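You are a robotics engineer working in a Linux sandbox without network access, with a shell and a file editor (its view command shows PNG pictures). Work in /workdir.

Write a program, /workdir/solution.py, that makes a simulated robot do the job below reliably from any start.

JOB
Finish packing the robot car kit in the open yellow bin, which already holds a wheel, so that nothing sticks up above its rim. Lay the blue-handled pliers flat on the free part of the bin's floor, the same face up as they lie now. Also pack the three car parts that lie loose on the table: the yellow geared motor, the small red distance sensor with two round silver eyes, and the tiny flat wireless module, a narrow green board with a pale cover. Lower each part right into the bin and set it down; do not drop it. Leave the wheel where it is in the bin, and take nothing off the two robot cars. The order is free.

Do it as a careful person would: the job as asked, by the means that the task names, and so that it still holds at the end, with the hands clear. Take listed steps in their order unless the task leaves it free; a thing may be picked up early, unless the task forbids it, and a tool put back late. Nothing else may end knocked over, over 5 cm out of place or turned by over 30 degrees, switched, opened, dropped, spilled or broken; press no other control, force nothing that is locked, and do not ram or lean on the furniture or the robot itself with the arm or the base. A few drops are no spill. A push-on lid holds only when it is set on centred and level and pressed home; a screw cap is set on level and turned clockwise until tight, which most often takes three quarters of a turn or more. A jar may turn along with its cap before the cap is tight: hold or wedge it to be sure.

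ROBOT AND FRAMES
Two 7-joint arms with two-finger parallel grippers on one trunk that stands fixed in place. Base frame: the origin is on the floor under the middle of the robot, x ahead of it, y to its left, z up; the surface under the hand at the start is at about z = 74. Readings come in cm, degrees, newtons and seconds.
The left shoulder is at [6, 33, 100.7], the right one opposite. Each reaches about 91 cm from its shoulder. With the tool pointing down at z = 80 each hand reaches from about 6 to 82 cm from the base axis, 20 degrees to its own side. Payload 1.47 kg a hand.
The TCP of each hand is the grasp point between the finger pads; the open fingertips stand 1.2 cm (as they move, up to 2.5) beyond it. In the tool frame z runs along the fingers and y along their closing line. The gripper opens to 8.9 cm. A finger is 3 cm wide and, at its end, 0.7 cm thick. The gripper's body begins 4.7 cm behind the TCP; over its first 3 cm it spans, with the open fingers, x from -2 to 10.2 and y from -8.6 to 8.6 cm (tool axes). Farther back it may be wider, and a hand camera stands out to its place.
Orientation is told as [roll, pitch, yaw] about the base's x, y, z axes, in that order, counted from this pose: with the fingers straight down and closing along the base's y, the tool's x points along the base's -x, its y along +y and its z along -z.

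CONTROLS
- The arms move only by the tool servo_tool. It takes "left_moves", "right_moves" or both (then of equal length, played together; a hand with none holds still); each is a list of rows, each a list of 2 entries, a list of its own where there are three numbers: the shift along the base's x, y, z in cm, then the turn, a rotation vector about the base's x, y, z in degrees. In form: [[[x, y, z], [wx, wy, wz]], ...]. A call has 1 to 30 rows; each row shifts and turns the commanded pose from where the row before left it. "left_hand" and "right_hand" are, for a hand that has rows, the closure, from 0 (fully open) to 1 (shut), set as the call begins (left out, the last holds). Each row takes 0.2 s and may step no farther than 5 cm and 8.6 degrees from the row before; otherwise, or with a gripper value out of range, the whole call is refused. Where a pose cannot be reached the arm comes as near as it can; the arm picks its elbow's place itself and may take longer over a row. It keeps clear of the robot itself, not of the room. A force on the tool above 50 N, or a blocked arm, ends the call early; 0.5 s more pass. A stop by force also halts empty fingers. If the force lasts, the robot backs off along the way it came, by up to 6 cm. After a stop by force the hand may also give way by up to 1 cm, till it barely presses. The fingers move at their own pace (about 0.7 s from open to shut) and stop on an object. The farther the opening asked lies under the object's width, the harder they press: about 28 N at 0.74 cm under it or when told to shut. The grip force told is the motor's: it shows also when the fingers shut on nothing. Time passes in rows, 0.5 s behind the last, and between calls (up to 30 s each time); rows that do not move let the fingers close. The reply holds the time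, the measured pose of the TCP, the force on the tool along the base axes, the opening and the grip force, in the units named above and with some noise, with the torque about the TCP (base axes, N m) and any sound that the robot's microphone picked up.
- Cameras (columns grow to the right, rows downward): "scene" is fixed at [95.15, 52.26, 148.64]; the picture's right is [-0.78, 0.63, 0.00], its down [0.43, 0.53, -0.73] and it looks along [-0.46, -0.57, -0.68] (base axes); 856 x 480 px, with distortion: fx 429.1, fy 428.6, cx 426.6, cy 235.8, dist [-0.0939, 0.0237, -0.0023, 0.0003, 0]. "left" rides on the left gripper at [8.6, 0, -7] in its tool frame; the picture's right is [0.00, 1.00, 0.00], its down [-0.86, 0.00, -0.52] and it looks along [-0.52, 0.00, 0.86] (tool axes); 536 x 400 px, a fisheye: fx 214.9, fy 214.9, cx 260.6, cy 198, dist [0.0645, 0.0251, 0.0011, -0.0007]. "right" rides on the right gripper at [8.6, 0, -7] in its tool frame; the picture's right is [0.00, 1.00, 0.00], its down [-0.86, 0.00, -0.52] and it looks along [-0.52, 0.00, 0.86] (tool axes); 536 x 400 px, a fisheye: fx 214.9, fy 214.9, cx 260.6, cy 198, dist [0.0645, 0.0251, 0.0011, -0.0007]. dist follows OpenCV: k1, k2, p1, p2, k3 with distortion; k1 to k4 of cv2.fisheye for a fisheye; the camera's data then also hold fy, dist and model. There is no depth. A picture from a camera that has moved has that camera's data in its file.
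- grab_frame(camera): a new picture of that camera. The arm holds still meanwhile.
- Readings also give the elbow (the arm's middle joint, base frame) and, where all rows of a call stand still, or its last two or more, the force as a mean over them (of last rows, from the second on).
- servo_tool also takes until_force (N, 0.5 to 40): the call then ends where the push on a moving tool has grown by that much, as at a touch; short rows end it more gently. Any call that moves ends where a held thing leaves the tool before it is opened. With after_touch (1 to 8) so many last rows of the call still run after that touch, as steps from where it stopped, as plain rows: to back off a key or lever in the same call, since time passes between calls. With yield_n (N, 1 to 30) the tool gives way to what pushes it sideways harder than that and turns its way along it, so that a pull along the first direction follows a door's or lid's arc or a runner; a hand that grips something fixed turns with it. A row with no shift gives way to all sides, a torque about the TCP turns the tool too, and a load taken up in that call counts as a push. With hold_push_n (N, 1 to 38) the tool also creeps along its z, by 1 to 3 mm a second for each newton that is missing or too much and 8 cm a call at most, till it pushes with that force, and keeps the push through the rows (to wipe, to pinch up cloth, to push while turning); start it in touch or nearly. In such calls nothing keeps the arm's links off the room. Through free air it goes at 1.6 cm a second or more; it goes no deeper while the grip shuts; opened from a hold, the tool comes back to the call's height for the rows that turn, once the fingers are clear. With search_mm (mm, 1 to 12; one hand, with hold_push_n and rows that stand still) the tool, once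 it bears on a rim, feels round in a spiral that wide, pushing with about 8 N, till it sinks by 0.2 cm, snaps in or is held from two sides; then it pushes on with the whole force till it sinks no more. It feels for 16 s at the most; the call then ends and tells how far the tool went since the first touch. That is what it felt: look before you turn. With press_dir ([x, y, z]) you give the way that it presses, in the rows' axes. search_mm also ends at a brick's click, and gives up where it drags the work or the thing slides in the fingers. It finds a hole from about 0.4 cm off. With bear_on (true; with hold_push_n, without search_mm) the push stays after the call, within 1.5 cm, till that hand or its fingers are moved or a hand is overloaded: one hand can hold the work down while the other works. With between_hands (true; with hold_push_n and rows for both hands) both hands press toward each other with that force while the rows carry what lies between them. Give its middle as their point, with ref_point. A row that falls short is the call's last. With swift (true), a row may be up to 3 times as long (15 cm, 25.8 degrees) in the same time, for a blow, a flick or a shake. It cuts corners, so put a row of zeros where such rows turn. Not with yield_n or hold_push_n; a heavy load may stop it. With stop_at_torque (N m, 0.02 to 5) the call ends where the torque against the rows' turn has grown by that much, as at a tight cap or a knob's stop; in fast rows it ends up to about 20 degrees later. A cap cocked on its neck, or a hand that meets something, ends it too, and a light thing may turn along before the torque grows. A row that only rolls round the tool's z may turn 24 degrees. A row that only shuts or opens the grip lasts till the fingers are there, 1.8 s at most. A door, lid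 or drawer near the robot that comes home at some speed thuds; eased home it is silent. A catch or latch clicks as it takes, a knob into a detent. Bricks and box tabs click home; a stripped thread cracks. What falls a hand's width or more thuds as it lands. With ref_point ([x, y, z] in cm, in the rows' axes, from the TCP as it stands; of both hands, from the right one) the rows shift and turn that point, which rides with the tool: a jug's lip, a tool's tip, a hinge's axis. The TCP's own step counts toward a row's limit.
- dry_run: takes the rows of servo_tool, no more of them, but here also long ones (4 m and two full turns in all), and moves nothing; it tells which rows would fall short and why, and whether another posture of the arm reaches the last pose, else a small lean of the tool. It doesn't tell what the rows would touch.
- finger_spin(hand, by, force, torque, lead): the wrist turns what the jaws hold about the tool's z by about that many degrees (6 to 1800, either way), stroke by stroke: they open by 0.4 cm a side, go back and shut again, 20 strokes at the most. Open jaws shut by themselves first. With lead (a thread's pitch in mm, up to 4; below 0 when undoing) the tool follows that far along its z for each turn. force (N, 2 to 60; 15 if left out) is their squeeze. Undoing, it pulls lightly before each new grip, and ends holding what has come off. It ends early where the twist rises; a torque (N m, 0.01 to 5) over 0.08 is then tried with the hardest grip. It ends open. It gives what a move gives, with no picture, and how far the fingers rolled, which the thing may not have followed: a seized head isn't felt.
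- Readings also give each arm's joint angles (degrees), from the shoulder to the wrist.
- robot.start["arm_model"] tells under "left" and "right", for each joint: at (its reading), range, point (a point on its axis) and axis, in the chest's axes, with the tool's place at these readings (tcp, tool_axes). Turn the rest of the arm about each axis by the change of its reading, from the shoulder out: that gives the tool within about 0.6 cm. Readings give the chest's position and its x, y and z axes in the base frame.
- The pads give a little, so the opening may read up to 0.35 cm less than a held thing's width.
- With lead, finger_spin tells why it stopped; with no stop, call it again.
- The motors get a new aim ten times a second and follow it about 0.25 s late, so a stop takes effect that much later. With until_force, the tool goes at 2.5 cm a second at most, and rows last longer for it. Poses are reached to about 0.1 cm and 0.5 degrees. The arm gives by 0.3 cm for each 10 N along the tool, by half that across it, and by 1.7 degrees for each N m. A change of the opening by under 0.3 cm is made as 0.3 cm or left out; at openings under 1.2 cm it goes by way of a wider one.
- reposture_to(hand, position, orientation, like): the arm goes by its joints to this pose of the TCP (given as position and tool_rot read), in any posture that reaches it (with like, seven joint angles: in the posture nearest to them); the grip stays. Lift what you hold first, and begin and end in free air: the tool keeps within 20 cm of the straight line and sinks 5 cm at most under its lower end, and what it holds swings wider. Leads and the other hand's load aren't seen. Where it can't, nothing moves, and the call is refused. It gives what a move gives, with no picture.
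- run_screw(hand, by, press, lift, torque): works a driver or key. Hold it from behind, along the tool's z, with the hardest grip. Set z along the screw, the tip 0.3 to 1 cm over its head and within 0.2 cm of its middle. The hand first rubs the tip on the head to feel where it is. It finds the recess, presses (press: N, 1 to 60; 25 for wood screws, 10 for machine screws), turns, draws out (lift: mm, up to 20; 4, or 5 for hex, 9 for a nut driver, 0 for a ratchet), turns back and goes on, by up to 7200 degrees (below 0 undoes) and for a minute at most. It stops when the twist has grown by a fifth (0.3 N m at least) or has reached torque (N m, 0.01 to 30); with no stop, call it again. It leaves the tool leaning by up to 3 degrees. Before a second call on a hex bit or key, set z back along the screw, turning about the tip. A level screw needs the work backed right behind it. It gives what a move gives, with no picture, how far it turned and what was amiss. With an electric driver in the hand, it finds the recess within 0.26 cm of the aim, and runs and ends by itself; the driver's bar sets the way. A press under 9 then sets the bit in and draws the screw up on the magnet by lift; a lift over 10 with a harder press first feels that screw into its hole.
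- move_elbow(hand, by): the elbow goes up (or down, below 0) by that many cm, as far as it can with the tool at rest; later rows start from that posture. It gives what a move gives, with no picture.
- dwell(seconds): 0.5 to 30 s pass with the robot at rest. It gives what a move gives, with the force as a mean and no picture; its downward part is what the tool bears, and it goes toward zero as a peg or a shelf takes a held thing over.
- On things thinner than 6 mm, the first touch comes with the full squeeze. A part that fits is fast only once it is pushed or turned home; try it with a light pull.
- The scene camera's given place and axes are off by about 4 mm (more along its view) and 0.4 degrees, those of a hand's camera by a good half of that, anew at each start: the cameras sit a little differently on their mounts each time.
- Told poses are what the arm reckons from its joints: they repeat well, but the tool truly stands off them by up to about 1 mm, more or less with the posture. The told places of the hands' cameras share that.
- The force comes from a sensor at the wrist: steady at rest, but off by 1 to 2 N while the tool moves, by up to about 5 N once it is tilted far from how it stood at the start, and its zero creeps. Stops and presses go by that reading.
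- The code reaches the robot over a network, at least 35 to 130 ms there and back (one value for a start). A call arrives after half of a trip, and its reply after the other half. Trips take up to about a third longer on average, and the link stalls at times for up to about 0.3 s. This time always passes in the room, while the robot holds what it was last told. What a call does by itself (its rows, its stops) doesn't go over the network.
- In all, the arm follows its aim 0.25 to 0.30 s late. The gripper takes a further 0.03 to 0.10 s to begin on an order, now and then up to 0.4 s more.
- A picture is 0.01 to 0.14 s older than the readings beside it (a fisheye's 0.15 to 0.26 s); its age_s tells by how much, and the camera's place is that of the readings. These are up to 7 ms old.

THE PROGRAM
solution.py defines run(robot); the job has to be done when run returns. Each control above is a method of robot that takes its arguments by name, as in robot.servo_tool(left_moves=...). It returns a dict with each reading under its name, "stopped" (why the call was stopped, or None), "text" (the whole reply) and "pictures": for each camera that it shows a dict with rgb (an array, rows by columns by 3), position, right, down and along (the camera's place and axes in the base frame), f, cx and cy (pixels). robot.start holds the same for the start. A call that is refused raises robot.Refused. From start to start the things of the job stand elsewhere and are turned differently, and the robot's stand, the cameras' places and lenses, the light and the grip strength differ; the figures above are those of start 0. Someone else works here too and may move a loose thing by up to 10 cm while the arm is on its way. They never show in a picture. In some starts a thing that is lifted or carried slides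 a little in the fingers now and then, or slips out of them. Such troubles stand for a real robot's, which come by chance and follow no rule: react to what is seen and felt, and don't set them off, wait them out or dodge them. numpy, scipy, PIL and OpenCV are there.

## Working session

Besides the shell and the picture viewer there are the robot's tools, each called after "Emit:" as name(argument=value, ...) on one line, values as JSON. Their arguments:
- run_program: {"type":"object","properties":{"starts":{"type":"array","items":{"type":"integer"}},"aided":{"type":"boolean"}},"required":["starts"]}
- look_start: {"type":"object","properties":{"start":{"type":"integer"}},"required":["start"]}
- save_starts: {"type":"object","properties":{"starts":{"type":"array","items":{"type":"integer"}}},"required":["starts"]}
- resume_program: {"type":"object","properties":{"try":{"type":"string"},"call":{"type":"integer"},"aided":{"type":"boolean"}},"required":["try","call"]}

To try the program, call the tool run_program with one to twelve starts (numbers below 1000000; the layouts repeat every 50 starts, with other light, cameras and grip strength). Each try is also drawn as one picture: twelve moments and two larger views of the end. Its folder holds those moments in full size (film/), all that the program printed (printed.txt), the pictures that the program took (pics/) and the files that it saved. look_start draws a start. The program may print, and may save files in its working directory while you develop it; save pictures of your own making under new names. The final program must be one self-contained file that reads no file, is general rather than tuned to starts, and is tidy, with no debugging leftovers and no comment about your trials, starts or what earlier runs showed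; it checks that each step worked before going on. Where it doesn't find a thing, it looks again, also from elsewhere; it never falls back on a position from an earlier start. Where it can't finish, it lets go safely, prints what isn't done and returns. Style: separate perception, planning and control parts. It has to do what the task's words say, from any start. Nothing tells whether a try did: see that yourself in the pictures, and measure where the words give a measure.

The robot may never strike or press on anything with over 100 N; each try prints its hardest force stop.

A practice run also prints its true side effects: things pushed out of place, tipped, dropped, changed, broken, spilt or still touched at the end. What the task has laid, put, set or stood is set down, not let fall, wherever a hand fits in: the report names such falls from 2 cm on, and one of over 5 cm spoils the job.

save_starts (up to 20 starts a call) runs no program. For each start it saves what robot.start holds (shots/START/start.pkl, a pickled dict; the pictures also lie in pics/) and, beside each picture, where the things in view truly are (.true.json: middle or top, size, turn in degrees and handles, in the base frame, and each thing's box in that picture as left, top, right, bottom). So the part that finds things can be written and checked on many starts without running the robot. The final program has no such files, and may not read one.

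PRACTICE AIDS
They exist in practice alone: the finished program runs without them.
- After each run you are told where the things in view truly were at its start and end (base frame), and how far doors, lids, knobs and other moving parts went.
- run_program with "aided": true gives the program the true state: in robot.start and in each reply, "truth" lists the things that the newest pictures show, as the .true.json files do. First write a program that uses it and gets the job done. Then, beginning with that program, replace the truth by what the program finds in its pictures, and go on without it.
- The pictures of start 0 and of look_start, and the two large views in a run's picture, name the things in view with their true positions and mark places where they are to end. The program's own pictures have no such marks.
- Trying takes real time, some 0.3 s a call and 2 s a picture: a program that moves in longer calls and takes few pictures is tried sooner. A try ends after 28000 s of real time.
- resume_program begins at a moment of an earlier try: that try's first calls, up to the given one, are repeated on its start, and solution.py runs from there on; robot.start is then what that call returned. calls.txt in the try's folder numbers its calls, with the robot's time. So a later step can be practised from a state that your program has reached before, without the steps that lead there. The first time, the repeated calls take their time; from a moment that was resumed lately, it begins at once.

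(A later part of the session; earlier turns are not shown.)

View /workdir/pics/a.png

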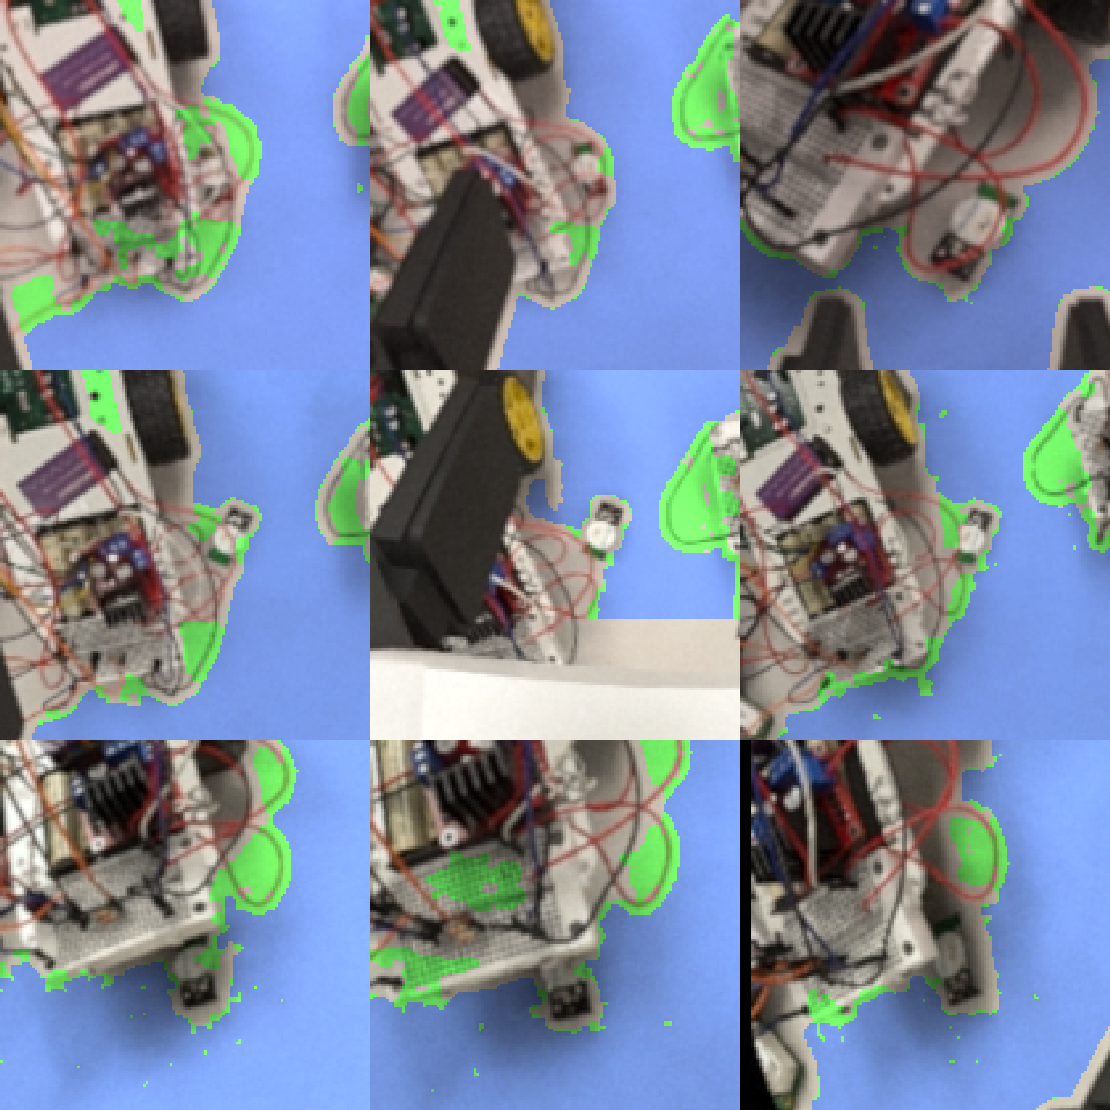

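```bash
cd /workdir; ls; wc -l src/*; cat src/a_head.py src/b_geometry.py src/bb_things.py
```

```text
bak
build.sh
dev
pics
runs
shots
solution.py
src
start0
truth.py
try.sh
   16 src/a_head.py
  192 src/b_geometry.py
  121 src/bb_things.py
  140 src/c_view.py
  168 src/d_match.py
   94 src/e_bin.py
  131 src/f_space.py
  409 src/g_plan.py
  451 src/h_control.py
 1722 total
"""Pack the pliers, the geared motor, the distance sensor and the wireless module into the yellow bin.

Parts: geometry (hand, arm, things, bin), perception (hand cameras only), planning (grasps, set-downs,
viewpoints) and control (moves and the job itself). Lengths are in cm, angles in degrees, forces in N.
"""
import functools
import heapq
import itertools
from dataclasses import dataclass, field, replace

import cv2
import numpy as np
from scipy import ndimage
from scipy.optimize import minimize
from scipy.spatial.transform import Rotation

# ======================================================================================================
# Geometry
# ======================================================================================================

TABLE_Z = 74.0
FULL_OPENING = 8.9
FINGERS_DOWN = np.diag([-1.0, 1.0, -1.0])
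UP = np.array([0.0, 0.0, 1.0])


def turn(yaw=0.0, pitch=0.0, roll=0.0):
    return Rotation.from_euler("ZYX", [yaw, pitch, roll], degrees=True).as_matrix()


def tool_axes(yaw, tilt=0.0, lean=0.0):
    """Tool axes as columns. Tilt raises the camera's side, lean turns about the fingers' width."""
    return turn(yaw, tilt, lean) @ FINGERS_DOWN


def tool_angles(axes):
    """Yaw, tilt and lean of the tool."""
    return Rotation.from_matrix(axes @ FINGERS_DOWN).as_euler("ZYX", degrees=True)


def wrap(angle):
    return (angle + 180.0) % 360.0 - 180.0


def bearing(vector):
    return float(np.degrees(np.arctan2(vector[1], vector[0])))


def heading(angle):
    return turn(angle)[:, 0]


def steps(low, high, spacing):
    return np.linspace(low, high, int(np.ceil(abs(high - low) / spacing - 1e-6)) + 1)


def lattice(*axes):
    return np.stack(np.meshgrid(*axes, indexing="ij"), -1).reshape(-1, len(axes)).astype(float)


def segment(a, b, spacing):
    a, b = np.asarray(a, float), np.asarray(b, float)
    return np.linspace(a, b, len(steps(0, np.linalg.norm(b - a), spacing)))


def polyline(corners, spacing):
    return np.vstack([segment(a, b, spacing) for a, b in zip(corners[:-1], corners[1:])])


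def box_surface(x, y, z, spacing):
    points = lattice(*(steps(*span, spacing) for span in (x, y, z)))
    low, high = points.min(0), points.max(0)
    return points[(np.isclose(points, low) | np.isclose(points, high)).any(1)]


@dataclass
class Pose:
    """A place and axes (as columns) in the frame of whatever holds it."""
    position: np.ndarray
    axes: np.ndarray

    def apply(self, points):
        return np.asarray(points, float) @ self.axes.T + self.position

    def inverse(self):
        return Pose(-self.position @ self.axes, self.axes.T)

    def shifted(self, shift):
        return Pose(self.position + np.asarray(shift, float), self.axes)

    def __matmul__(self, other):
        return Pose(self.apply(other.position), self.axes @ other.axes)


def angle_between(first, second):
    return np.degrees(np.arccos(np.clip(((first * second).sum() - 1) / 2, -1, 1)))


def alike(a, b, distance=0.8, angle=25.0):
    return np.linalg.norm(a.position - b.position) < distance and angle_between(a.axes, b.axes) < angle


def flat_pose(x, y, yaw, z=TABLE_Z):
    return Pose(np.array([x, y, z], float), turn(yaw))


def tip_reach(opening):
    """How far the fingertips stand beyond the TCP; the linkage pushes them out as they close."""
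    return np.sqrt(5.5 ** 2 - (opening / 2 - 0.9) ** 2) - 3.0


def finger_parts(opening):
    """Point sets of the tips, shanks and links of both fingers, in the tool frame."""
    tip, inner = tip_reach(opening), opening / 2
    knuckle = np.array([0.0, 5.3 + 0.42 * opening, -3.6 - 0.25 * opening])
    link = polyline([[0, inner + 0.2, tip - 4], [0, inner + 1.5, tip - 3.3], knuckle,
                     [0, 5.0, knuckle[2] - 2.3]], 0.7)
    parts = [box_surface((-1.5, 1.5), (inner, inner + 0.7), (tip - 1.0, tip), 0.75),
             box_surface((-1.5, 1.5), (inner, inner + 1.0), (tip - 4.0, tip - 1.0), 1.0),
             np.vstack([link + [side, 0, 0] for side in (-0.6, 0.6)])]
    return parts + [part * [1, -1, 1] for part in parts]


def body_points():
    """Surface points of the gripper's body, its camera and the wrist flange, in the tool frame."""
    parts = [box_surface((-5.7, -3.3), (-1.6, 1.6), (-11.6, -8.0), 1.2),
             lattice(steps(-2, 3, 1.7), steps(-4, 4, 1.6), [-4.6]),
             segment([3.6, 0, -11.3], [8, 0, -8.4], 0.6)]
    for z in steps(-4.6, -15.1, 1.0):
        share = (-4.6 - z) / 10.5
        back, front = -2 - 1.7 * share, 3 + 0.7 * share
        half, cut = 5.25 - 0.55 * share ** 2, 0.8 + 1.7 * share
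        side = polyline([[back, 0, z], [back, half - cut, z], [back + cut, half, z], [front - cut, half, z],
                         [front, half - cut, z], [front, 0, z]], 1.3)
        parts += [side, side * [1, -1, 1]]
    for y in (-1.3, 0.0, 1.3):
        parts.append(polyline([[7.4, y, -7.5], [9.6, y, -6.3], [10.9, y, -8.3], [8.9, y, -9.5], [7.4, y, -7.5]], 1.0))
    circle = np.array([heading(angle) for angle in range(0, 360, 20)])
    parts += [circle * 4.6 + [0, 0, z] for z in steps(-16.5, -28.5, 1.5)]
    return np.unique(np.vstack(parts).round(2), axis=0)


BODY_POINTS = body_points()


@functools.lru_cache(maxsize=None)
def hand_points(opening):
    return np.vstack(finger_parts(opening) + [BODY_POINTS])


class Kinematics:
    """One arm's chain, built from the robot's own model."""

    def __init__(self, start, hand):
        model = start["arm_model"][hand]
        chest = Pose(np.array(start["chest position"]), np.array(start["chest axes"]).T)
        self.at = np.radians(model["at"])
        self.low, self.high = np.radians(model["range"]).T + [[0.06], [-0.06]]
        self.high[3] = min(self.high[3], np.radians(170))
        self.points = chest.apply(model["point"])
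        self.axes = np.array(model["axis"]) @ chest.axes.T
        self.axes /= np.linalg.norm(self.axes, axis=1, keepdims=True)
        self.tool = chest @ Pose(np.array(model["tcp"]),
                                 Rotation.from_matrix(np.array(model["tool_axes"]).T).as_matrix())
        self.shoulder = self.points[0]

    def forward(self, joints):
        """The tool's pose, and a point on and the direction of each joint's axis."""
        rotation, shift = np.eye(3), np.zeros(3)
        points, axes = np.zeros((7, 3)), np.zeros((7, 3))
        for i, step in enumerate(Rotation.from_rotvec(self.axes * (joints - self.at)[:, None]).as_matrix()):
            points[i], axes[i] = rotation @ self.points[i] + shift, rotation @ self.axes[i]
            rotation = rotation @ step
            shift = points[i] - rotation @ self.points[i]
        return Pose(shift, rotation) @ self.tool, points, axes

    def tracks(self, joints, poses):
        """Whether the arm can go through the poses without a jump of its joints or a straight wrist."""
        for pose in poses:
            last, joints = joints, self.solve(pose, joints)
            if joints is None or np.abs(joints - last).max() > 0.7 or joints[5] < 0.1:
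                return False
        return True

    def elbow_up(self, pose):
        """Rough joint angles for a pose, with the elbow up."""
        azimuth = bearing(pose.position - 28 * pose.axes[:, 2] - self.shoulder)
        joints = np.array([np.radians(azimuth) * self.axes[0, 2], 0.3, 0.0, 1.6, 0.0, 1.2, 0.0])
        tool, _, axes = self.forward(joints)
        joints[6] = np.radians(wrap(tool_angles(pose.axes)[0] - tool_angles(tool.axes)[0])) * np.sign(axes[6, 2])
        return joints

    def solve(self, pose, near=None):
        """Joint angles (radians) for the pose, elbow up or near the given ones; None where it is out of reach."""
        joints = self.elbow_up(pose) if near is None else near
        for _ in range(40):
            joints = np.clip(joints, self.low, self.high)
            tool, points, axes = self.forward(joints)
            error = np.r_[pose.position - tool.position,
                          20 * Rotation.from_matrix(pose.axes @ tool.axes.T).as_rotvec()]
            if np.linalg.norm(error) < 0.05:
                return joints
            jacobian = np.vstack([np.cross(axes, tool.position - points).T, 20 * axes.T])
            jacobian[:, 2] = 0.0
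            step = np.linalg.solve(jacobian.T @ jacobian + 0.5 * np.eye(7), jacobian.T @ error)
            joints = joints + step * min(1.0, 0.4 / np.abs(step).max())
        return None


@dataclass
class Block:
    colour: str
    pose: Pose
    half: np.ndarray

    def distance(self, points):
        """Signed distance of points from the block."""
        beyond = np.abs(self.pose.inverse().apply(points)) - self.half
        return np.linalg.norm(np.maximum(beyond, 0), axis=-1) + np.minimum(beyond.max(-1), 0)


def block(colour, x, y, z):
    spans = np.array([x, y, z], float)
    return Block(colour, Pose(spans.mean(1), np.eye(3)), np.ptp(spans, axis=1) / 2)


def bar(colour, a, b, width, height):
    """A block lying along the level line from a to b."""
    a, b = np.array(a, float), np.array(b, float)
    return Block(colour, Pose(np.r_[(a + b) / 2, 0.0], turn(bearing(b - a))),
                 np.array([np.linalg.norm(b - a), width, height]) / 2)


@dataclass
class Site:
    """A place to pinch a thing, in its own frame: the line to close along and the width met there.

    On one handle of the pliers, `free_side` points to the other handle. That side has to ride higher,
    or the hinge swings open.
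    """
    point: tuple
    across: tuple
    width: float
    cost: float = 0.0
    free_side: tuple = None


@dataclass(eq=False)
class Kind:
    """A thing to pack: coloured blocks about its middle, with x along its length.

    Its slot is the place in the bin that leaves room for the others, with x counted toward the wheel's side;
    for the pliers it is how far their front half may reach that way.
    """
    name: str
    blocks: list
    key_colour: str
    key_points: list
    key_area: tuple
    rolls: tuple
    sites: list
    grain: float
    slot: tuple

    @functools.lru_cache(maxsize=None)
    def points(self, spacing=0.6):
        return np.vstack([part.pose.apply(box_surface(*np.c_[-part.half, part.half], spacing)) for part in self.blocks])

    def distance(self, points):
        return np.min([part.distance(points) for part in self.blocks], axis=0)

    def resting(self, x, y, yaw, roll, floor=TABLE_Z):
        """Its pose when it lies on a level surface, rolled about its length."""
        axes = turn(yaw, 0, roll)
        return Pose(np.array([x, y, floor - (self.points(20.0) @ axes[2]).min()]), axes)


PLIERS = Kind(
    "pliers",
    [part for side in (1, -1) for part in (
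        bar("blue", (-8.5, 2.0 * side), (-2.6, 2.0 * side), 1.25, 1.3),
        bar("blue", (-2.6, 2.0 * side), (1.5, 1.4 * side), 1.3, 1.3),
        bar("metal", (1.5, 1.35 * side), (3.8, 0.5 * side), 0.8, 0.9))]
    + [block("metal", (3.5, 6.2), (-1.15, 1.15), (-0.8, 0.5)), block("metal", (6.2, 8.6), (-0.65, 0.65), (-0.4, 0.4))],
    "blue", [(-3.5, 1.9, 0), (-3.5, -1.9, 0), (-3.5, 0, 0)], (4.0, 45.0), (0,),
    [Site((along, 1.92 * side, 0), (0.1 * side, 1, 0), 1.44, cost, (0, -side, 0))
     for side in (1, -1) for along, cost in ((-2.0, 0.0), (-3.2, 0.4))], 0.25, (-1.0, 0.0))
MOTOR = Kind(
    "geared motor",
    [block("yellow", (-0.4, 3.15), (-0.92, 0.92), (-1.1, 1.1)), block("yellow", (-1.55, -0.4), (-0.9, 0.9), (-0.9, 0.9)),
     block("metal", (-2.6, -1.55), (-0.75, 0.75), (-0.9, 0.9)), block("dark", (-3.1, -2.6), (-0.75, 0.75), (-0.85, 0.85))],
    "yellow", [(0.8, 0, 0)], (4.0, 22.0), (0,),
    [Site((along, 0, 0), (0, 1, 0), 1.83, cost) for along, cost in ((0.5, 0.0), (1.8, 0.5), (-0.6, 0.6))]
    + [Site((0, 0, 0), (1, 0, 0), 6.35, 1.5)], 0.15, (3.3, -0.3))
SENSOR = Kind(
    "distance sensor",
    [block("red", (-2.25, 2.25), (0.45, 0.65), (-1.05, 1.05))]
    + [block("metal", (middle - 0.72, middle + 0.72), (-0.8, 0.45), (-0.7, 0.7)) for middle in (-1.0, 1.0)],
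    "red", [(0, 0.55, 0)], (0.3, 14.0), (17, 90, -90),
    [Site((0, 0, 0), (0, 1, 0), 1.6), Site((0, 0, 0), (0, 0, 1), 2.1), Site((0, 0.2, 0), (1, 0, 0), 4.5, 0.5)], 0.12, (3.8, -4.2))
MODULE = Kind(
    "wireless module",
    [block("dark", (-1.9, -0.8), (-0.78, 0.78), (-0.25, 0.0)), block("white", (-0.8, 1.1), (-0.8, 0.8), (-0.25, 0.2)),
     block("green", (1.1, 1.87), (-0.78, 0.78), (-0.25, -0.05))],
    "green", [(1.5, 0, 0)], (0.2, 3.5), (0,),
    [Site((along, 0, 0), (0, 1, 0), 1.6, cost) for along, cost in ((0.0, 0.0), (-1.15, 0.6), (1.15, 0.6))]
    + [Site((0, 0, 0), (1, 0, 0), 3.8, 0.8)], 0.12, (3.8, -8.2))
KINDS = (PLIERS, MOTOR, MODULE, SENSOR)

# The bin, in a frame on the table under its middle; its low front faces -y.
RIM_HEIGHT = 12.3
FLOOR_HEIGHT = 0.4
BIN_FACES = {"side": (1, 0, 0, 7.8), "back": (0, 1, 0, 12.2), "front": (0, -1, 0, 12.2), "top": (0, 0, 1, 0), "foot": (0, 0, -1, 0)}
HALF_OUTLINE = [
    ((7.47, -11.74, 12.3), (7.47, 11.65, 12.3), "side", "top"), ((0, 11.65, 12.3), (7.47, 11.65, 12.3), "back", "top"),
    ((7.11, -11.01, 0), (7.11, 11.14, 0), "side", "foot"), ((0, 11.14, 0), (7.11, 11.14, 0), "back", "foot"),
    ((0, -11.01, 0), (7.11, -11.01, 0), "front", "foot"), ((7.11, 11.14, 0), (7.47, 11.65, 12.3), "side", "back"),
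    ((7.11, -11.01, 0), (7.47, -11.74, 12.3), "side", "front"), ((0, -11.75, 6.36), (6.5, -11.75, 6.36), "front", "top"),
    ((6.5, -11.75, 6.36), (6.5, -11.74, 12.3), "front", "top")]
BIN_EDGES = np.array([np.multiply(edge[:2], [side, 1, 1]) for side in (1, -1) for edge in HALF_OUTLINE])
BIN_EDGE_FACES = np.array([[np.multiply(BIN_FACES[face], [side, 1, 1, 1]) for face in edge[2:]]
                           for side in (1, -1) for edge in HALF_OUTLINE])
BIN_WALLS = [block("yellow", *spans) for spans in (
    ((6.85, 7.5), (-11.7, 11.7), (-1, 12.5)), ((-7.5, -6.85), (-11.7, 11.7), (-1, 12.5)),
    ((-7, 7), (11.0, 11.7), (-1, 12.5)), ((-7, 7), (9.3, 11.1), (9.5, 11.3)), ((-7, 7), (-11.7, -10.9), (-1, 6.8)),
    ((6.3, 7.2), (-11.7, -11.0), (-1, 12.5)), ((-7.2, -6.3), (-11.7, -11.0), (-1, 12.5)))]
WHEEL_RADIUS = 3.3
WHEEL_HEIGHT = 2.9
```

```bash
cd /workdir; cat src/c_view.py src/d_match.py
```

```text
# ======================================================================================================
# Perception
# ======================================================================================================

def sample(image, pixels):
    """Bilinear values of an image at any array of pixel places."""
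    flat = np.ascontiguousarray(pixels, np.float32).reshape(-1, 2)
    count = len(flat)
    grid = np.zeros((-(-count // 1024) * 1024, 2), np.float32)
    grid[:count] = flat
    values = cv2.remap(image, grid.reshape(-1, 1024, 2), None, cv2.INTER_LINEAR, borderMode=cv2.BORDER_CONSTANT)
    return values.reshape((-1,) + image.shape[2:])[:count].reshape(pixels.shape[:-1] + image.shape[2:])


def disc(radius):
    return (np.hypot(*np.mgrid[-radius:radius + 1, -radius:radius + 1]) < radius + 0.5).astype(np.uint8)


class Camera:
    """A hand's fisheye camera: its lens and its mount in the tool frame."""

    def __init__(self, picture, tool):
        self.focal = np.array([picture["f"], picture["fy"]])
        self.centre = np.array([picture["cx"], picture["cy"]])
        self.lens = np.array(picture["dist"], float)
        self.mount = tool.inverse() @ self.told_pose(picture)
        height, width = picture["rgb"].shape[:2]
        self.size = (height, width)
        across = (np.stack(np.meshgrid(np.arange(width), np.arange(height)), -1) - self.centre) / self.focal
        bent = np.linalg.norm(across, axis=-1) + 1e-9
        table = np.linspace(0, 1.6, 400)
        angle = np.interp(bent, self.bend(table), table)
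        self.rays = np.dstack([across * (np.sin(angle) / bent)[..., None], np.cos(angle)])
        self.usable = (bent < 1.2) & (across[..., 1] < 0.57)

    @staticmethod
    def told_pose(picture):
        return Pose(np.array(picture["position"], float),
                    np.array([picture["right"], picture["down"], picture["along"]], float).T)

    def bend(self, angle):
        return angle * np.polyval(np.r_[self.lens[::-1], 1.0], angle * angle)

    def pixels(self, local):
        """Pixel places of points given in the camera's frame."""
        radius = np.hypot(local[..., 0], local[..., 1]) + 1e-9
        scale = self.bend(np.minimum(np.arctan2(radius, local[..., 2]), 1.6)) / radius
        return local[..., :2] * scale[..., None] * self.focal + self.centre

    def tool_pixels(self, points, offset=0.0):
        return self.pixels(self.mount.inverse().apply(points) - offset)

    def calibrate(self, pictures):
        """Find how far the camera sits off its told place, from the outline of the open fingertips."""
        brightest = np.max([picture["rgb"] for picture in pictures], axis=0).mean(2).astype(np.float32)
        bright = cv2.GaussianBlur(np.minimum(brightest, np.percentile(brightest[self.usable], 15)), (0, 0), 0.8)
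        tip, inner = tip_reach(FULL_OPENING), FULL_OPENING / 2
        edges = [([1.5, inner + 0.2, tip], [1.5, inner + 0.6, tip]),
                 ([-1.2, inner, tip - 0.1], [1.0, inner, tip - 0.1]),
                 ([-1.5, inner, tip - 2.4], [-1.5, inner, tip - 0.6])]
        points, normals = [], []
        for side, (a, b) in itertools.product((1, -1), edges):
            line = np.linspace(a, b, 8) * [1, side, 1]
            run = np.gradient(self.tool_pixels(line), axis=0)
            points.append(line)
            normals.append(side * run[:, ::-1] * [1, -1] / np.linalg.norm(run, axis=1, keepdims=True))
        points, normals = np.vstack(points), np.vstack(normals)

        def contrast(offsets, reach):
            pixels = self.tool_pixels(points, offsets[..., None, :])
            return (sample(bright, pixels + reach * normals) - sample(bright, pixels - reach * normals)).mean(-1)

        offset = np.zeros(3)
        for span, reach in ((0.8, 2.0), (0.16, 1.2), (0.04, 1.2)):
            offsets = offset + lattice(*[np.linspace(-span, span, 17)] * 3)
            offset = offsets[np.argmax(contrast(offsets, reach))]
        self.mount = self.mount.shifted(self.mount.axes @ offset)


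class View:
    """One picture with its camera's pose, its colours relative to the table's and its bare-table mask."""

    def __init__(self, camera, picture, tool, opening):
        self.camera = camera
        self.tool = tool
        self.pose = Pose(tool.apply(camera.mount.position), camera.told_pose(picture).axes)
        self.rays = (camera.rays @ self.pose.axes.T).astype(np.float32)
        self.fingers = self.covered([camera.tool_pixels(part) for part in finger_parts(opening)], 1)
        self.visible = camera.usable & ~self.fingers
        logs = np.log(cv2.GaussianBlur(picture["rgb"].astype(np.float32), (0, 0), 0.6) + 10.0)
        light = logs @ np.float32([0.3, 0.5, 0.2])
        colour = np.dstack([light, logs[..., 0] - logs[..., 1], logs[..., 2] - logs[..., 1]])
        slope = np.hypot(*np.gradient(cv2.GaussianBlur(light, (0, 0), 0.9)))
        table = self.table_pixels(colour, slope)
        self.colour = colour - np.median(colour[table], axis=0)
        self.bare = self.bare_table(slope, table)
        self.layers = np.dstack([self.colour, self.visible * (1 + self.bare)]).astype(np.float32)

    def covered(self, outlines, margin):
        """The mask of the hulls of sets of pixel places, widened by a margin."""
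        mask = np.zeros(self.camera.size, np.uint8)
        for outline in outlines:
            cv2.fillConvexPoly(mask, cv2.convexHull(outline.round().astype(np.int32)), 1)
        return cv2.dilate(mask, disc(margin)) > 0

    def patch(self, sighting, margin):
        return self.covered([self.pixels(sighting.pose.apply(sighting.kind.points(20.0)))], margin)

    def table_pixels(self, colour, slope):
        """The bright, smooth and nearly grey pixels below the horizon: mostly the table's top."""
        grey = self.visible & (self.rays[..., 2] < -0.3) & (np.abs(colour[..., 1:]).max(2) < 0.3)
        if grey.sum() < 500:
            return self.visible
        lit = grey & (colour[..., 0] > np.percentile(colour[grey][:, 0], 90) - 0.35)
        return lit & (slope <= np.percentile(slope[lit], 80))

    def bare_table(self, slope, table):
        """Large grey regions without edges or lines; soft shadows count as table."""
        light = self.colour[..., 0]
        tint = np.abs(cv2.GaussianBlur(self.colour, (0, 0), 1.2)[..., 1:]).max(2)
        detail = np.abs(cv2.GaussianBlur(light, (0, 0), 0.8) - cv2.GaussianBlur(light, (0, 0), 1.6))
        smooth = detail < max(0.008, 5.0 * np.median(detail[table])) * (1 - np.minimum(light, 0))
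        plain = self.visible & smooth & (slope < 0.045) & (tint < 0.08) & (light > -1.2)
        plain = cv2.morphologyEx(plain.astype(np.uint8), cv2.MORPH_OPEN, np.ones((3, 3), np.uint8))
        count, labels, stats, _ = cv2.connectedComponentsWithStats(plain, connectivity=4)
        area = stats[:, cv2.CC_STAT_AREA]
        level = np.bincount(labels.ravel(), light.ravel(), count) / np.maximum(area, 1)
        keep = (area > 500) & (level > -0.6)
        keep[0] = False
        return keep[labels]

    def pixels(self, points):
        return self.camera.pixels((points - self.pose.position) @ self.pose.axes)

    def ground(self, mask, height=0.0):
        """Where the rays of the masked pixels meet the level that high above the table."""
        rays = self.rays[mask]
        length = (TABLE_Z + height - self.pose.position[2]) / np.minimum(rays[:, 2], -1e-3)
        return self.pose.position + rays * length[:, None]


def ramp(value, low, high):
    return np.clip((value - low) / (high - low), 0.0, 1.0)


def likeness(name, colour):
    """How well colours (light, red minus green, blue minus green; logs, relative to the ground) fit a name."""
    light, red, blue = colour[..., 0], colour[..., 1], colour[..., 2]
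    if name == "blue":
        return ramp(blue - red, 0.12, 0.55) * ramp(blue, 0.05, 0.2)
    if name == "yellow":
        return ramp(-blue, 0.3, 1.1) * ramp(red, 0.6, 0.4)
    if name == "red":
        return ramp(red, 0.08, 0.45) * ramp(blue, -0.45, -0.2)
    if name == "green":
        return ramp(-red, 0.04, 0.35) * ramp(blue, 0.05, -0.08) * ramp(light, 0.0, -0.3)
    grey = ramp(np.maximum(np.abs(red), np.abs(blue)), 0.45, 0.12)
    if name == "dark":
        return ramp(light, -0.1, -0.7) * (0.3 + 0.7 * grey)
    if name == "metal":
        return grey
    if name == "white":
        return grey * ramp(light, -0.2, 0.2)
    return grey * ramp(light, -0.6, -0.1)


@dataclass
class Sighting:
    kind: Kind
    pose: Pose
    score: float


class Matcher:
    """Finds one kind of thing by laying its outline, as each camera would see it, over the pictures."""

    def __init__(self, kind):
        self.kind = kind
        self.outlines = {}

    def outline(self, direction):
        """The points seen along a direction in the thing's frame, by colour, with a rim and a halo around them."""
        key = tuple(np.round(6 * direction / np.linalg.norm(direction)).astype(int))
        if key not in self.outlines:
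            self.outlines[key] = self.cast(np.array(key) / np.linalg.norm(key) + [1e-4, 2e-4, 3e-4])
        return self.outlines[key]

    def cast(self, direction):
        kind = self.kind
        first = np.array([1.0, 0, 0]) - direction * direction[0]
        first /= np.linalg.norm(first)
        plane = np.array([first, np.cross(direction, first)])
        spans = np.abs(kind.points(20.0) @ plane.T).max(0) + 1.8
        across = [steps(-span, span, kind.grain) for span in spans]
        origins = lattice(*across) @ plane
        depths = []
        for part in kind.blocks:
            start, run = part.pose.inverse().apply(origins), direction @ part.pose.axes
            ends = np.array([(-part.half - start) / run, (part.half - start) / run])
            enter, leave = ends.min(0).max(1), ends.max(0).min(1)
            depths.append(np.where(enter < leave, enter, np.inf))
        depth, colours = np.min(depths, axis=0), np.array([part.colour for part in kind.blocks])[np.argmin(depths, axis=0)]
        hit = np.isfinite(depth)
        apart = ndimage.distance_transform_edt(~hit.reshape(len(across[0]), -1)).ravel() * kind.grain
        surface = origins + np.where(hit, depth, 0)[:, None] * direction
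        groups = {"rim": surface[~hit & (apart < 3.1 * kind.grain)], "halo": surface[apart > 1.3][apart[apart > 1.3] < 1.7][::3]}
        groups.update({name: surface[hit & (colours == name)] for name in sorted(set(colours[hit]))})
        return {name: points for name, points in groups.items() if len(points) > 3}

    def scores(self, view, poses, on_table=True, thinning=1):
        """The fit (0 to 1) of nearly alike poses in one view, and the share of the thing that is in sight."""
        groups = self.outline((poses[0].position - view.pose.position) @ poses[0].axes)
        groups = {name: points[::thinning if len(points) > 12 * thinning else 1] for name, points in groups.items()}
        points = np.vstack(list(groups.values())) @ np.array([pose.axes.T for pose in poses])
        values = sample(view.layers, view.pixels(points + np.array([pose.position for pose in poses])[:, None]))
        ends = np.cumsum([len(group) for group in groups.values()])
        parts = dict(zip(groups, np.split(values, ends[:-1], axis=1)))
        weight = (parts["rim"][..., 3] > 0.99) * (likeness("metal", parts["rim"]) + 0.01) + 1e-6
        ground = (parts["rim"][..., 0] * weight).sum(1) / weight.sum(1)
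        total = np.zeros(len(poses)) if self.kind.key_colour in groups else np.full(len(poses), -3.0)
        count = 0.0
        for name, part in parts.items():
            colour = part[..., :3] - np.outer(ground, [1, 0, 0])[:, None]
            seen, bare = part[..., 3] > 0.99, np.maximum(part[..., 3] - 1, 0)
            if name == "halo":
                fit = 0.12 + 0.88 * bare if on_table else 1 - likeness(self.kind.key_colour, colour)
            elif name == "rim":
                fit = (1 - likeness(self.kind.key_colour, colour)) * (likeness("pale", colour) if on_table else 1)
            else:
                fit = likeness(name, colour) * (1 - 0.9 * bare)
            power = {"rim": 2.0, "halo": 0.7, "metal": 0.7}.get(name, 1.0)
            total += power * np.log(((fit * seen).sum(1) + 0.3) / (seen.sum(1) + 1.0))
            count += power
        return np.exp(total / count), (values[:, ends[1]:, 3] > 0.99).mean(1)

    def seeds(self, view):
        """Where on the table patches of the thing's own colour and about its size are seen."""
        kind = self.kind
        mask = (likeness(kind.key_colour, view.colour) > 0.45) & view.visible & (view.rays[..., 2] < -0.3)
        count, labels, stats, _ = cv2.connectedComponentsWithStats(mask.astype(np.uint8))
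        if count < 2:
            return []
        places = view.ground(mask, -kind.points(20.0)[:, 2].min())
        sizes = stats[1:, cv2.CC_STAT_AREA]
        middles = np.array([np.bincount(labels[mask], axis)[1:] for axis in places.T]).T / sizes[:, None]
        ranges = np.linalg.norm(middles - view.pose.position, axis=1)
        areas = sizes * (ranges / view.camera.focal[0]) ** 2
        return middles[(areas > kind.key_area[0]) & (areas < kind.key_area[1]) & (ranges < 48) & (sizes > 5)]

    def guess(self, view, seed, floor):
        """The best coarse pose in each way of lying that puts the thing's own colour on the seed."""
        kind = self.kind
        shifts = lattice(*[np.array([-2.5, 0, 2.5]) * kind.grain] * 2, [0])
        found = []
        for roll in kind.rolls:
            level = kind.resting(0, 0, 0, roll, floor)
            best = (0.0, None)
            for yaw in range(0, 360, 10 if kind is PLIERS else 20):
                axes = turn(yaw) @ level.axes
                poses = [Pose((seed - axes @ key + shift) * [1, 1, 0] + level.position, axes)
                         for key in kind.key_points for shift in shifts]
                scores, seen = self.scores(view, poses, floor == TABLE_Z, thinning=5)
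                scores = scores * (seen > 0.4)
                if scores.max() > best[0]:
                    best = (scores.max(), poses[int(np.argmax(scores))])
            found.append(Sighting(kind, best[1], best[0]))
        return found

    def joint_scores(self, views, poses, on_table=True):
        return np.mean([self.scores(view, poses, on_table)[0] for view in views], axis=0)

    def best_views(self, views, pose, on_table=True):
        """The two views that bear a pose out best, among those that have it in sight."""
        rated = []
        for view in views:
            if np.linalg.norm(view.pose.position - pose.position) < 50:
                (score,), (seen,) = self.scores(view, [pose], on_table, thinning=2)
                if seen > 0.55:
                    rated.append((score * (0.7 + 0.3 * seen), view))
        return [view for _, view in sorted(rated, key=lambda item: -item[0])[:2]]

    def refine(self, views, pose, on_table=True):
        """Shift and turn a pose on its level until it fits the views best."""
        moves = lattice([0, -1, 1], [0, -1, 1], [0, -1, 1])
        swing = np.degrees(1.5 / self.kind.points(20.0)[:, 0].max())
        for step in (0.3, 0.15, 0.07, 0.03):
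            for _ in range(6):
                poses = [Pose(pose.position + [x, y, 0], turn(swing * yaw) @ pose.axes) for x, y, yaw in moves * step]
                scores = self.joint_scores(views, poses, on_table)
                pose = poses[int(np.argmax(scores))]
                if np.argmax(scores) == 0:
                    break
        return Sighting(self.kind, pose, float(scores.max()))

    def search(self, views, allowed, floor=TABLE_Z):
        """Sightings at allowed places, best first."""
        on_table = floor == TABLE_Z
        guesses = [guess for view in views for seed in self.seeds(view) if allowed(seed)
                   for guess in self.guess(view, seed, floor) if guess.score > 0.3]
        found, tried = [], []
        for guess in sorted(guesses, key=lambda item: -item.score):
            if len(tried) >= 12 or any(alike(guess.pose, other) for other in tried):
                continue
            tried.append(guess.pose)
            chosen = self.best_views(views, guess.pose, on_table)
            if chosen:
                found.append(self.refine(chosen, guess.pose, on_table))
        return sorted(found, key=lambda item: -item.score)
```

```bash
cd /workdir; cat src/e_bin.py src/f_space.py
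```

```text
def yellow_outline(view, carried=None):
    """Rays along the outline of the large yellow patches, where neither hand, load nor frame cuts it."""
    hand = view.fingers | (view.patch(carried, 8) if carried else False)
    light, red, blue = np.moveaxis(view.colour, -1, 0)
    yellow = np.exp(light - 0.3 * red - 0.2 * blue) * ((np.exp(red) + 1) / 2 - np.exp(blue))
    mask = view.visible & (blue < -0.22) & (red > -0.05) & (red < 0.4)
    mask &= yellow > 0.45 * cv2.dilate(yellow, np.ones((5, 5), np.uint8))
    mask = cv2.morphologyEx(mask.astype(np.uint8), cv2.MORPH_CLOSE, np.ones((5, 5), np.uint8))
    _, labels, stats, _ = cv2.connectedComponentsWithStats(mask)
    areas = stats[labels, cv2.CC_STAT_AREA] * mask
    mask = areas > max(1200, 0.15 * areas.max())
    joined = (mask | (cv2.dilate(hand.astype(np.uint8), disc(3)) > 0)).astype(np.uint8)
    columns, rows = np.vstack(cv2.findContours(joined, cv2.RETR_EXTERNAL, cv2.CHAIN_APPROX_NONE)[0])[::4, 0].T
    inner = cv2.erode((view.visible & ~hand).astype(np.uint8), disc(5), borderValue=0) > 0
    return view.rays[rows, columns][inner[rows, columns]]


def edge_gaps(pose, origins, rays):
    """How far each ray passes from the nearest of those edges that form the bin's silhouette."""
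    origins, rays = pose.inverse().apply(origins), (rays @ pose.axes)[:, None]
    facing = np.einsum("efk,nk->nef", BIN_EDGE_FACES[..., :3], origins) - BIN_EDGE_FACES[..., 3]
    silhouette = (facing.prod(-1) < 0) | (np.abs(facing).min(-1) < 1.0)
    starts, runs = origins[:, None] - BIN_EDGES[:, 0], BIN_EDGES[:, 1] - BIN_EDGES[:, 0]
    starts = starts - (starts * rays).sum(-1, keepdims=True) * rays
    runs = runs - (runs * rays).sum(-1, keepdims=True) * rays
    share = np.clip((starts * runs).sum(-1) / ((runs * runs).sum(-1) + 1e-9), 0, 1)
    return np.where(silhouette, np.linalg.norm(starts - share[..., None] * runs, axis=-1), 100.0).min(1)


def fit_bin(views, guesses, scales, carried=None):
    """The bin's pose whose edges best follow the yellow outlines, and the share of them that it explains.

    Among fits that are about as good, the one from the first guess is taken.
    """
    outlines = [yellow_outline(view, carried) for view in views]
    rays = np.vstack(outlines)
    origins = np.vstack([np.tile(view.pose.position, (len(part), 1)) for view, part in zip(views, outlines)])
    if len(rays) < 30:
        return None, 0.0

    def gaps(values, thinning=1):
        return edge_gaps(flat_pose(*values[:2], 5 * values[2]), origins[::thinning], rays[::thinning])

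    def settle(values, scale, thinning):
        simplex = values + np.vstack([np.zeros(3), scale * np.eye(3)])
        return minimize(lambda trial: np.log1p((gaps(trial, thinning) / scale) ** 2).mean(), values, method="Nelder-Mead",
                        options={"initial_simplex": simplex, "xatol": 0.05 * scale, "fatol": 1.0})

    results = []
    for guess in guesses:
        values = np.r_[guess.position[:2], bearing(guess.axes[:, 0]) / 5]
        for scale in scales:
            result = settle(values, scale, 1 + len(rays) // 400)
            values = result.x
        results.append(result)
    best = min(results, key=lambda item: item.fun + 0.1 * (item is not results[0]))
    values = settle(best.x, scales[-1], 1).x
    return flat_pose(*values[:2], 5 * values[2]), float((gaps(values) < 0.4).mean())


def refit_bin(view, pose, carried):
    """The pose of a bin that may have been moved, from one view close above it, or None."""
    for spread, scales in ((1.5, (0.6, 0.2)), (7.0, (3.0, 1.0, 0.2))):
        guesses = [pose.shifted(shift) for shift in lattice([0, -spread, spread], [0, -spread, spread], [0])]
        found, share = fit_bin([view], guesses, scales, carried)
        if share > 0.75:
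            return found
    return None


def find_bin(views):
    """The bin's pose from several views, or None."""
    places = np.vstack([view.ground((likeness("yellow", view.colour) > 0.6) & view.visible, 6.0) for view in views])
    if len(places) < 2000:
        return None
    middle = np.median(places, axis=0)
    guesses = [flat_pose(middle[0], middle[1], yaw) for yaw in range(0, 360, 45)]
    pose, share = fit_bin(views, guesses, (3.0, 1.0, 0.25))
    return pose if share > 0.5 else None


def find_wheel(views, bin_pose):
    """The middle of the dark tyre in the bin, in the bin's frame."""
    middles = lattice(steps(-3.75, 3.75, 0.25), steps(-8, 8, 0.25), [WHEEL_HEIGHT])
    tyre = np.array([heading(angle) for angle in range(0, 360, 20)]) * (WHEEL_RADIUS - 0.3)
    points = bin_pose.apply(middles[:, None] + tyre)
    votes = np.zeros(len(middles))
    for view in views:
        if np.linalg.norm((view.pose.position - bin_pose.position)[:2]) < 25:
            values = sample(view.layers, view.pixels(points))
            votes += (ramp(values[..., 0], -0.7, -1.2) * ramp(values[..., 2], -0.8, -0.4) * (values[..., 3] > 0.99)).mean(1)
    return middles[np.argmax(votes), :2]


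class Field:
    """Distances to the nearest obstacle on a grid; outside the grid the nearest cell counts."""

    def __init__(self, origin, cell, values):
        self.origin, self.cell, self.values = np.asarray(origin, float), cell, values.astype(np.float32)

    def __call__(self, points):
        places = ((points - self.origin) / self.cell).reshape(-1, 3).T
        return ndimage.map_coordinates(self.values, places, order=1, mode="nearest").reshape(points.shape[:-1])


class Clutter:
    """The room that other things may take up: all that no camera has looked through onto the bare table."""
    CELL = 0.5
    LOW = np.array([10.25, -62.25, TABLE_Z + 0.25])
    HIGH = np.array([115.25, 62.25, TABLE_Z + 31.25])
    TALLEST = 21.0
    OVERHANG = 14.0

    def __init__(self):
        self.axes = [steps(low, high, self.CELL) for low, high in zip(self.LOW, self.HIGH)]
        self.solid = np.ones([len(axis) for axis in self.axes], bool)
        self.solid[:, :, self.axes[2] > TABLE_Z + self.TALLEST] = False
        self.table = np.zeros(self.solid.shape[:2], bool)
        self.cached = None

    def carve(self, view, sightings, bin_pose):
        """Clear what a view shows to be empty. The bin and the things to pack are kept apart, as models."""
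        empty = np.any([view.bare] + [view.patch(sighting, 7) for sighting in sightings], axis=0).astype(np.uint8)
        yellow = cv2.dilate((likeness("yellow", view.colour) > 0.4).astype(np.uint8), np.ones((9, 9), np.uint8))
        cells = np.argwhere(self.solid)
        points = (self.LOW + cells * self.CELL).astype(np.float32)
        offsets = points - view.pose.position
        ranges = np.linalg.norm(offsets, axis=1)
        near = (ranges < 60) & (offsets[:, 2] < -0.3 * ranges)
        cells, points, offsets, ranges = cells[near], points[near], offsets[near], ranges[near]
        if not len(cells):
            return
        pixels = view.pixels(points)
        needed = np.maximum(0.2 * view.camera.focal[0] / ranges, 1.0)

        def inside(mask):
            return sample(cv2.distanceTransform(mask * view.visible, cv2.DIST_L2, 3), pixels) > needed

        free = inside(empty)
        self.table[tuple(cells[free & (cells[:, 2] == 0), :2].T)] = True
        rim_level = points + offsets * ((TABLE_Z + RIM_HEIGHT / 2 - points[:, 2]) / offsets[:, 2])[:, None]
        towards_bin = (np.abs(bin_pose.inverse().apply(rim_level)[:, :2]) < [14, 18]).all(1)
        free |= towards_bin & (points[:, 2] > TABLE_Z + RIM_HEIGHT) & inside(empty | yellow)
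        self.solid[tuple(cells[free].T)] = False
        self.cached = None

    def obstacles(self, bin_pose):
        """Solid cells that hang together with something standing on the table."""
        columns = lattice(self.axes[0], self.axes[1], [TABLE_Z])
        local = np.abs(bin_pose.inverse().apply(columns)[:, :2]).reshape(self.table.shape + (2,))
        under_bin = (local < [10.5, 14.7]).all(2)
        top = np.zeros(self.table.shape, np.uint8)
        cv2.fillConvexPoly(top, cv2.convexHull(np.argwhere(self.table)[:, ::-1].astype(np.int32)), 1)
        standing = self.solid[:, :, 0] & (cv2.erode(top, np.ones((13, 13), np.uint8)) > 0) & ~under_bin
        apart = ndimage.distance_transform_edt(~standing) * self.CELL
        overhang = np.minimum(self.OVERHANG, 2.0 + 3.0 * (self.axes[2] - TABLE_Z))
        solid = self.solid & (apart[..., None] < overhang) & ~under_bin[..., None]
        roots = solid & (self.axes[2] < TABLE_Z + self.CELL)
        return ndimage.binary_dilation(roots, np.ones((3, 3, 3)), int(self.TALLEST / self.CELL), solid)

    def distances(self, bin_pose):
        """Distances from the obstacles, below zero inside them."""
        if self.cached is None:
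            solid = self.obstacles(bin_pose)
            self.cached = (ndimage.distance_transform_edt(~solid) - ndimage.distance_transform_edt(solid)).astype(np.float32) * self.CELL
        return self.cached


@dataclass
class Scene:
    """All that is known of the table. The wheel and the packed things are kept in the bin's frame."""
    bin_pose: Pose
    wheel: np.ndarray
    clutter: Clutter = field(default_factory=Clutter)
    loose: dict = field(default_factory=dict)
    packed: dict = field(default_factory=dict)

    def in_bin(self, point):
        return bool((np.abs(self.bin_pose.inverse().apply(point)[:2]) < [7.3, 11.5]).all())

    def prisms(self, places, without=None):
        """For the bin's walls and wheel, and for what is packed: level distances from places in its frame, and heights."""
        def prism(part):
            corners = part.pose.apply(lattice(*np.c_[-part.half, part.half]))
            axes = turn(bearing(part.pose.axes[:, 0]))
            half = np.abs((corners - part.pose.position) @ axes).max(0)
            return Block(part.colour, Pose(part.pose.position, axes), np.r_[half[:2], 1e3]).distance(places), corners[:, 2].max()

        wheel = (np.linalg.norm(places[..., :2] - self.wheel, axis=-1) - WHEEL_RADIUS, WHEEL_HEIGHT)
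        packed = [prism(replace(part, pose=pose @ part.pose))
                  for kind, pose in self.packed.items() if kind is not without for part in kind.blocks]
        return [prism(wall) for wall in BIN_WALLS] + [wheel], packed

    def obstacle_field(self, without=None, leeway=0.0):
        """Distances from the clutter, the bin and the loose things other than the given one.

        The clutter's outline is generous and takes in soft wires; about the given thing it is drawn in by the leeway.
        """
        clutter = self.clutter
        values = clutter.distances(self.bin_pose).copy()
        places = lattice(clutter.axes[0], clutter.axes[1], [TABLE_Z]).reshape(values.shape[:2] + (3,))
        if leeway:
            values += leeway * ramp(np.linalg.norm(places - self.loose[without].pose.position, axis=-1), 14.0, 8.0)[..., None]
        near = np.linalg.norm(places - self.bin_pose.position, axis=-1) < 30
        fixed, packed = self.prisms(self.bin_pose.inverse().apply(places[near]), without)
        values[near] = np.minimum(values[near], prism_distances(fixed + packed, clutter.axes[2] - TABLE_Z))
        for kind, sighting in self.loose.items():
            if kind is not without:
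                near = np.linalg.norm(places - sighting.pose.position, axis=-1) < 18
                points = places[near][:, None] + np.outer(clutter.axes[2] - TABLE_Z, UP)
                values[near] = np.minimum(values[near], kind.distance(sighting.pose.inverse().apply(points)))
        return Field(clutter.LOW, clutter.CELL, values)


def prism_distances(prisms, heights):
    """Distances from upright prisms, for each of their places and each of the heights."""
    result = np.float32(100.0)
    for apart, top in prisms:
        above = (heights - top).astype(np.float32)
        apart = apart[..., None].astype(np.float32)
        distance = np.hypot(np.maximum(apart, 0), np.maximum(above, 0)) + np.minimum(np.maximum(apart, above), 0)
        result = np.minimum(result, distance)
    return result
```

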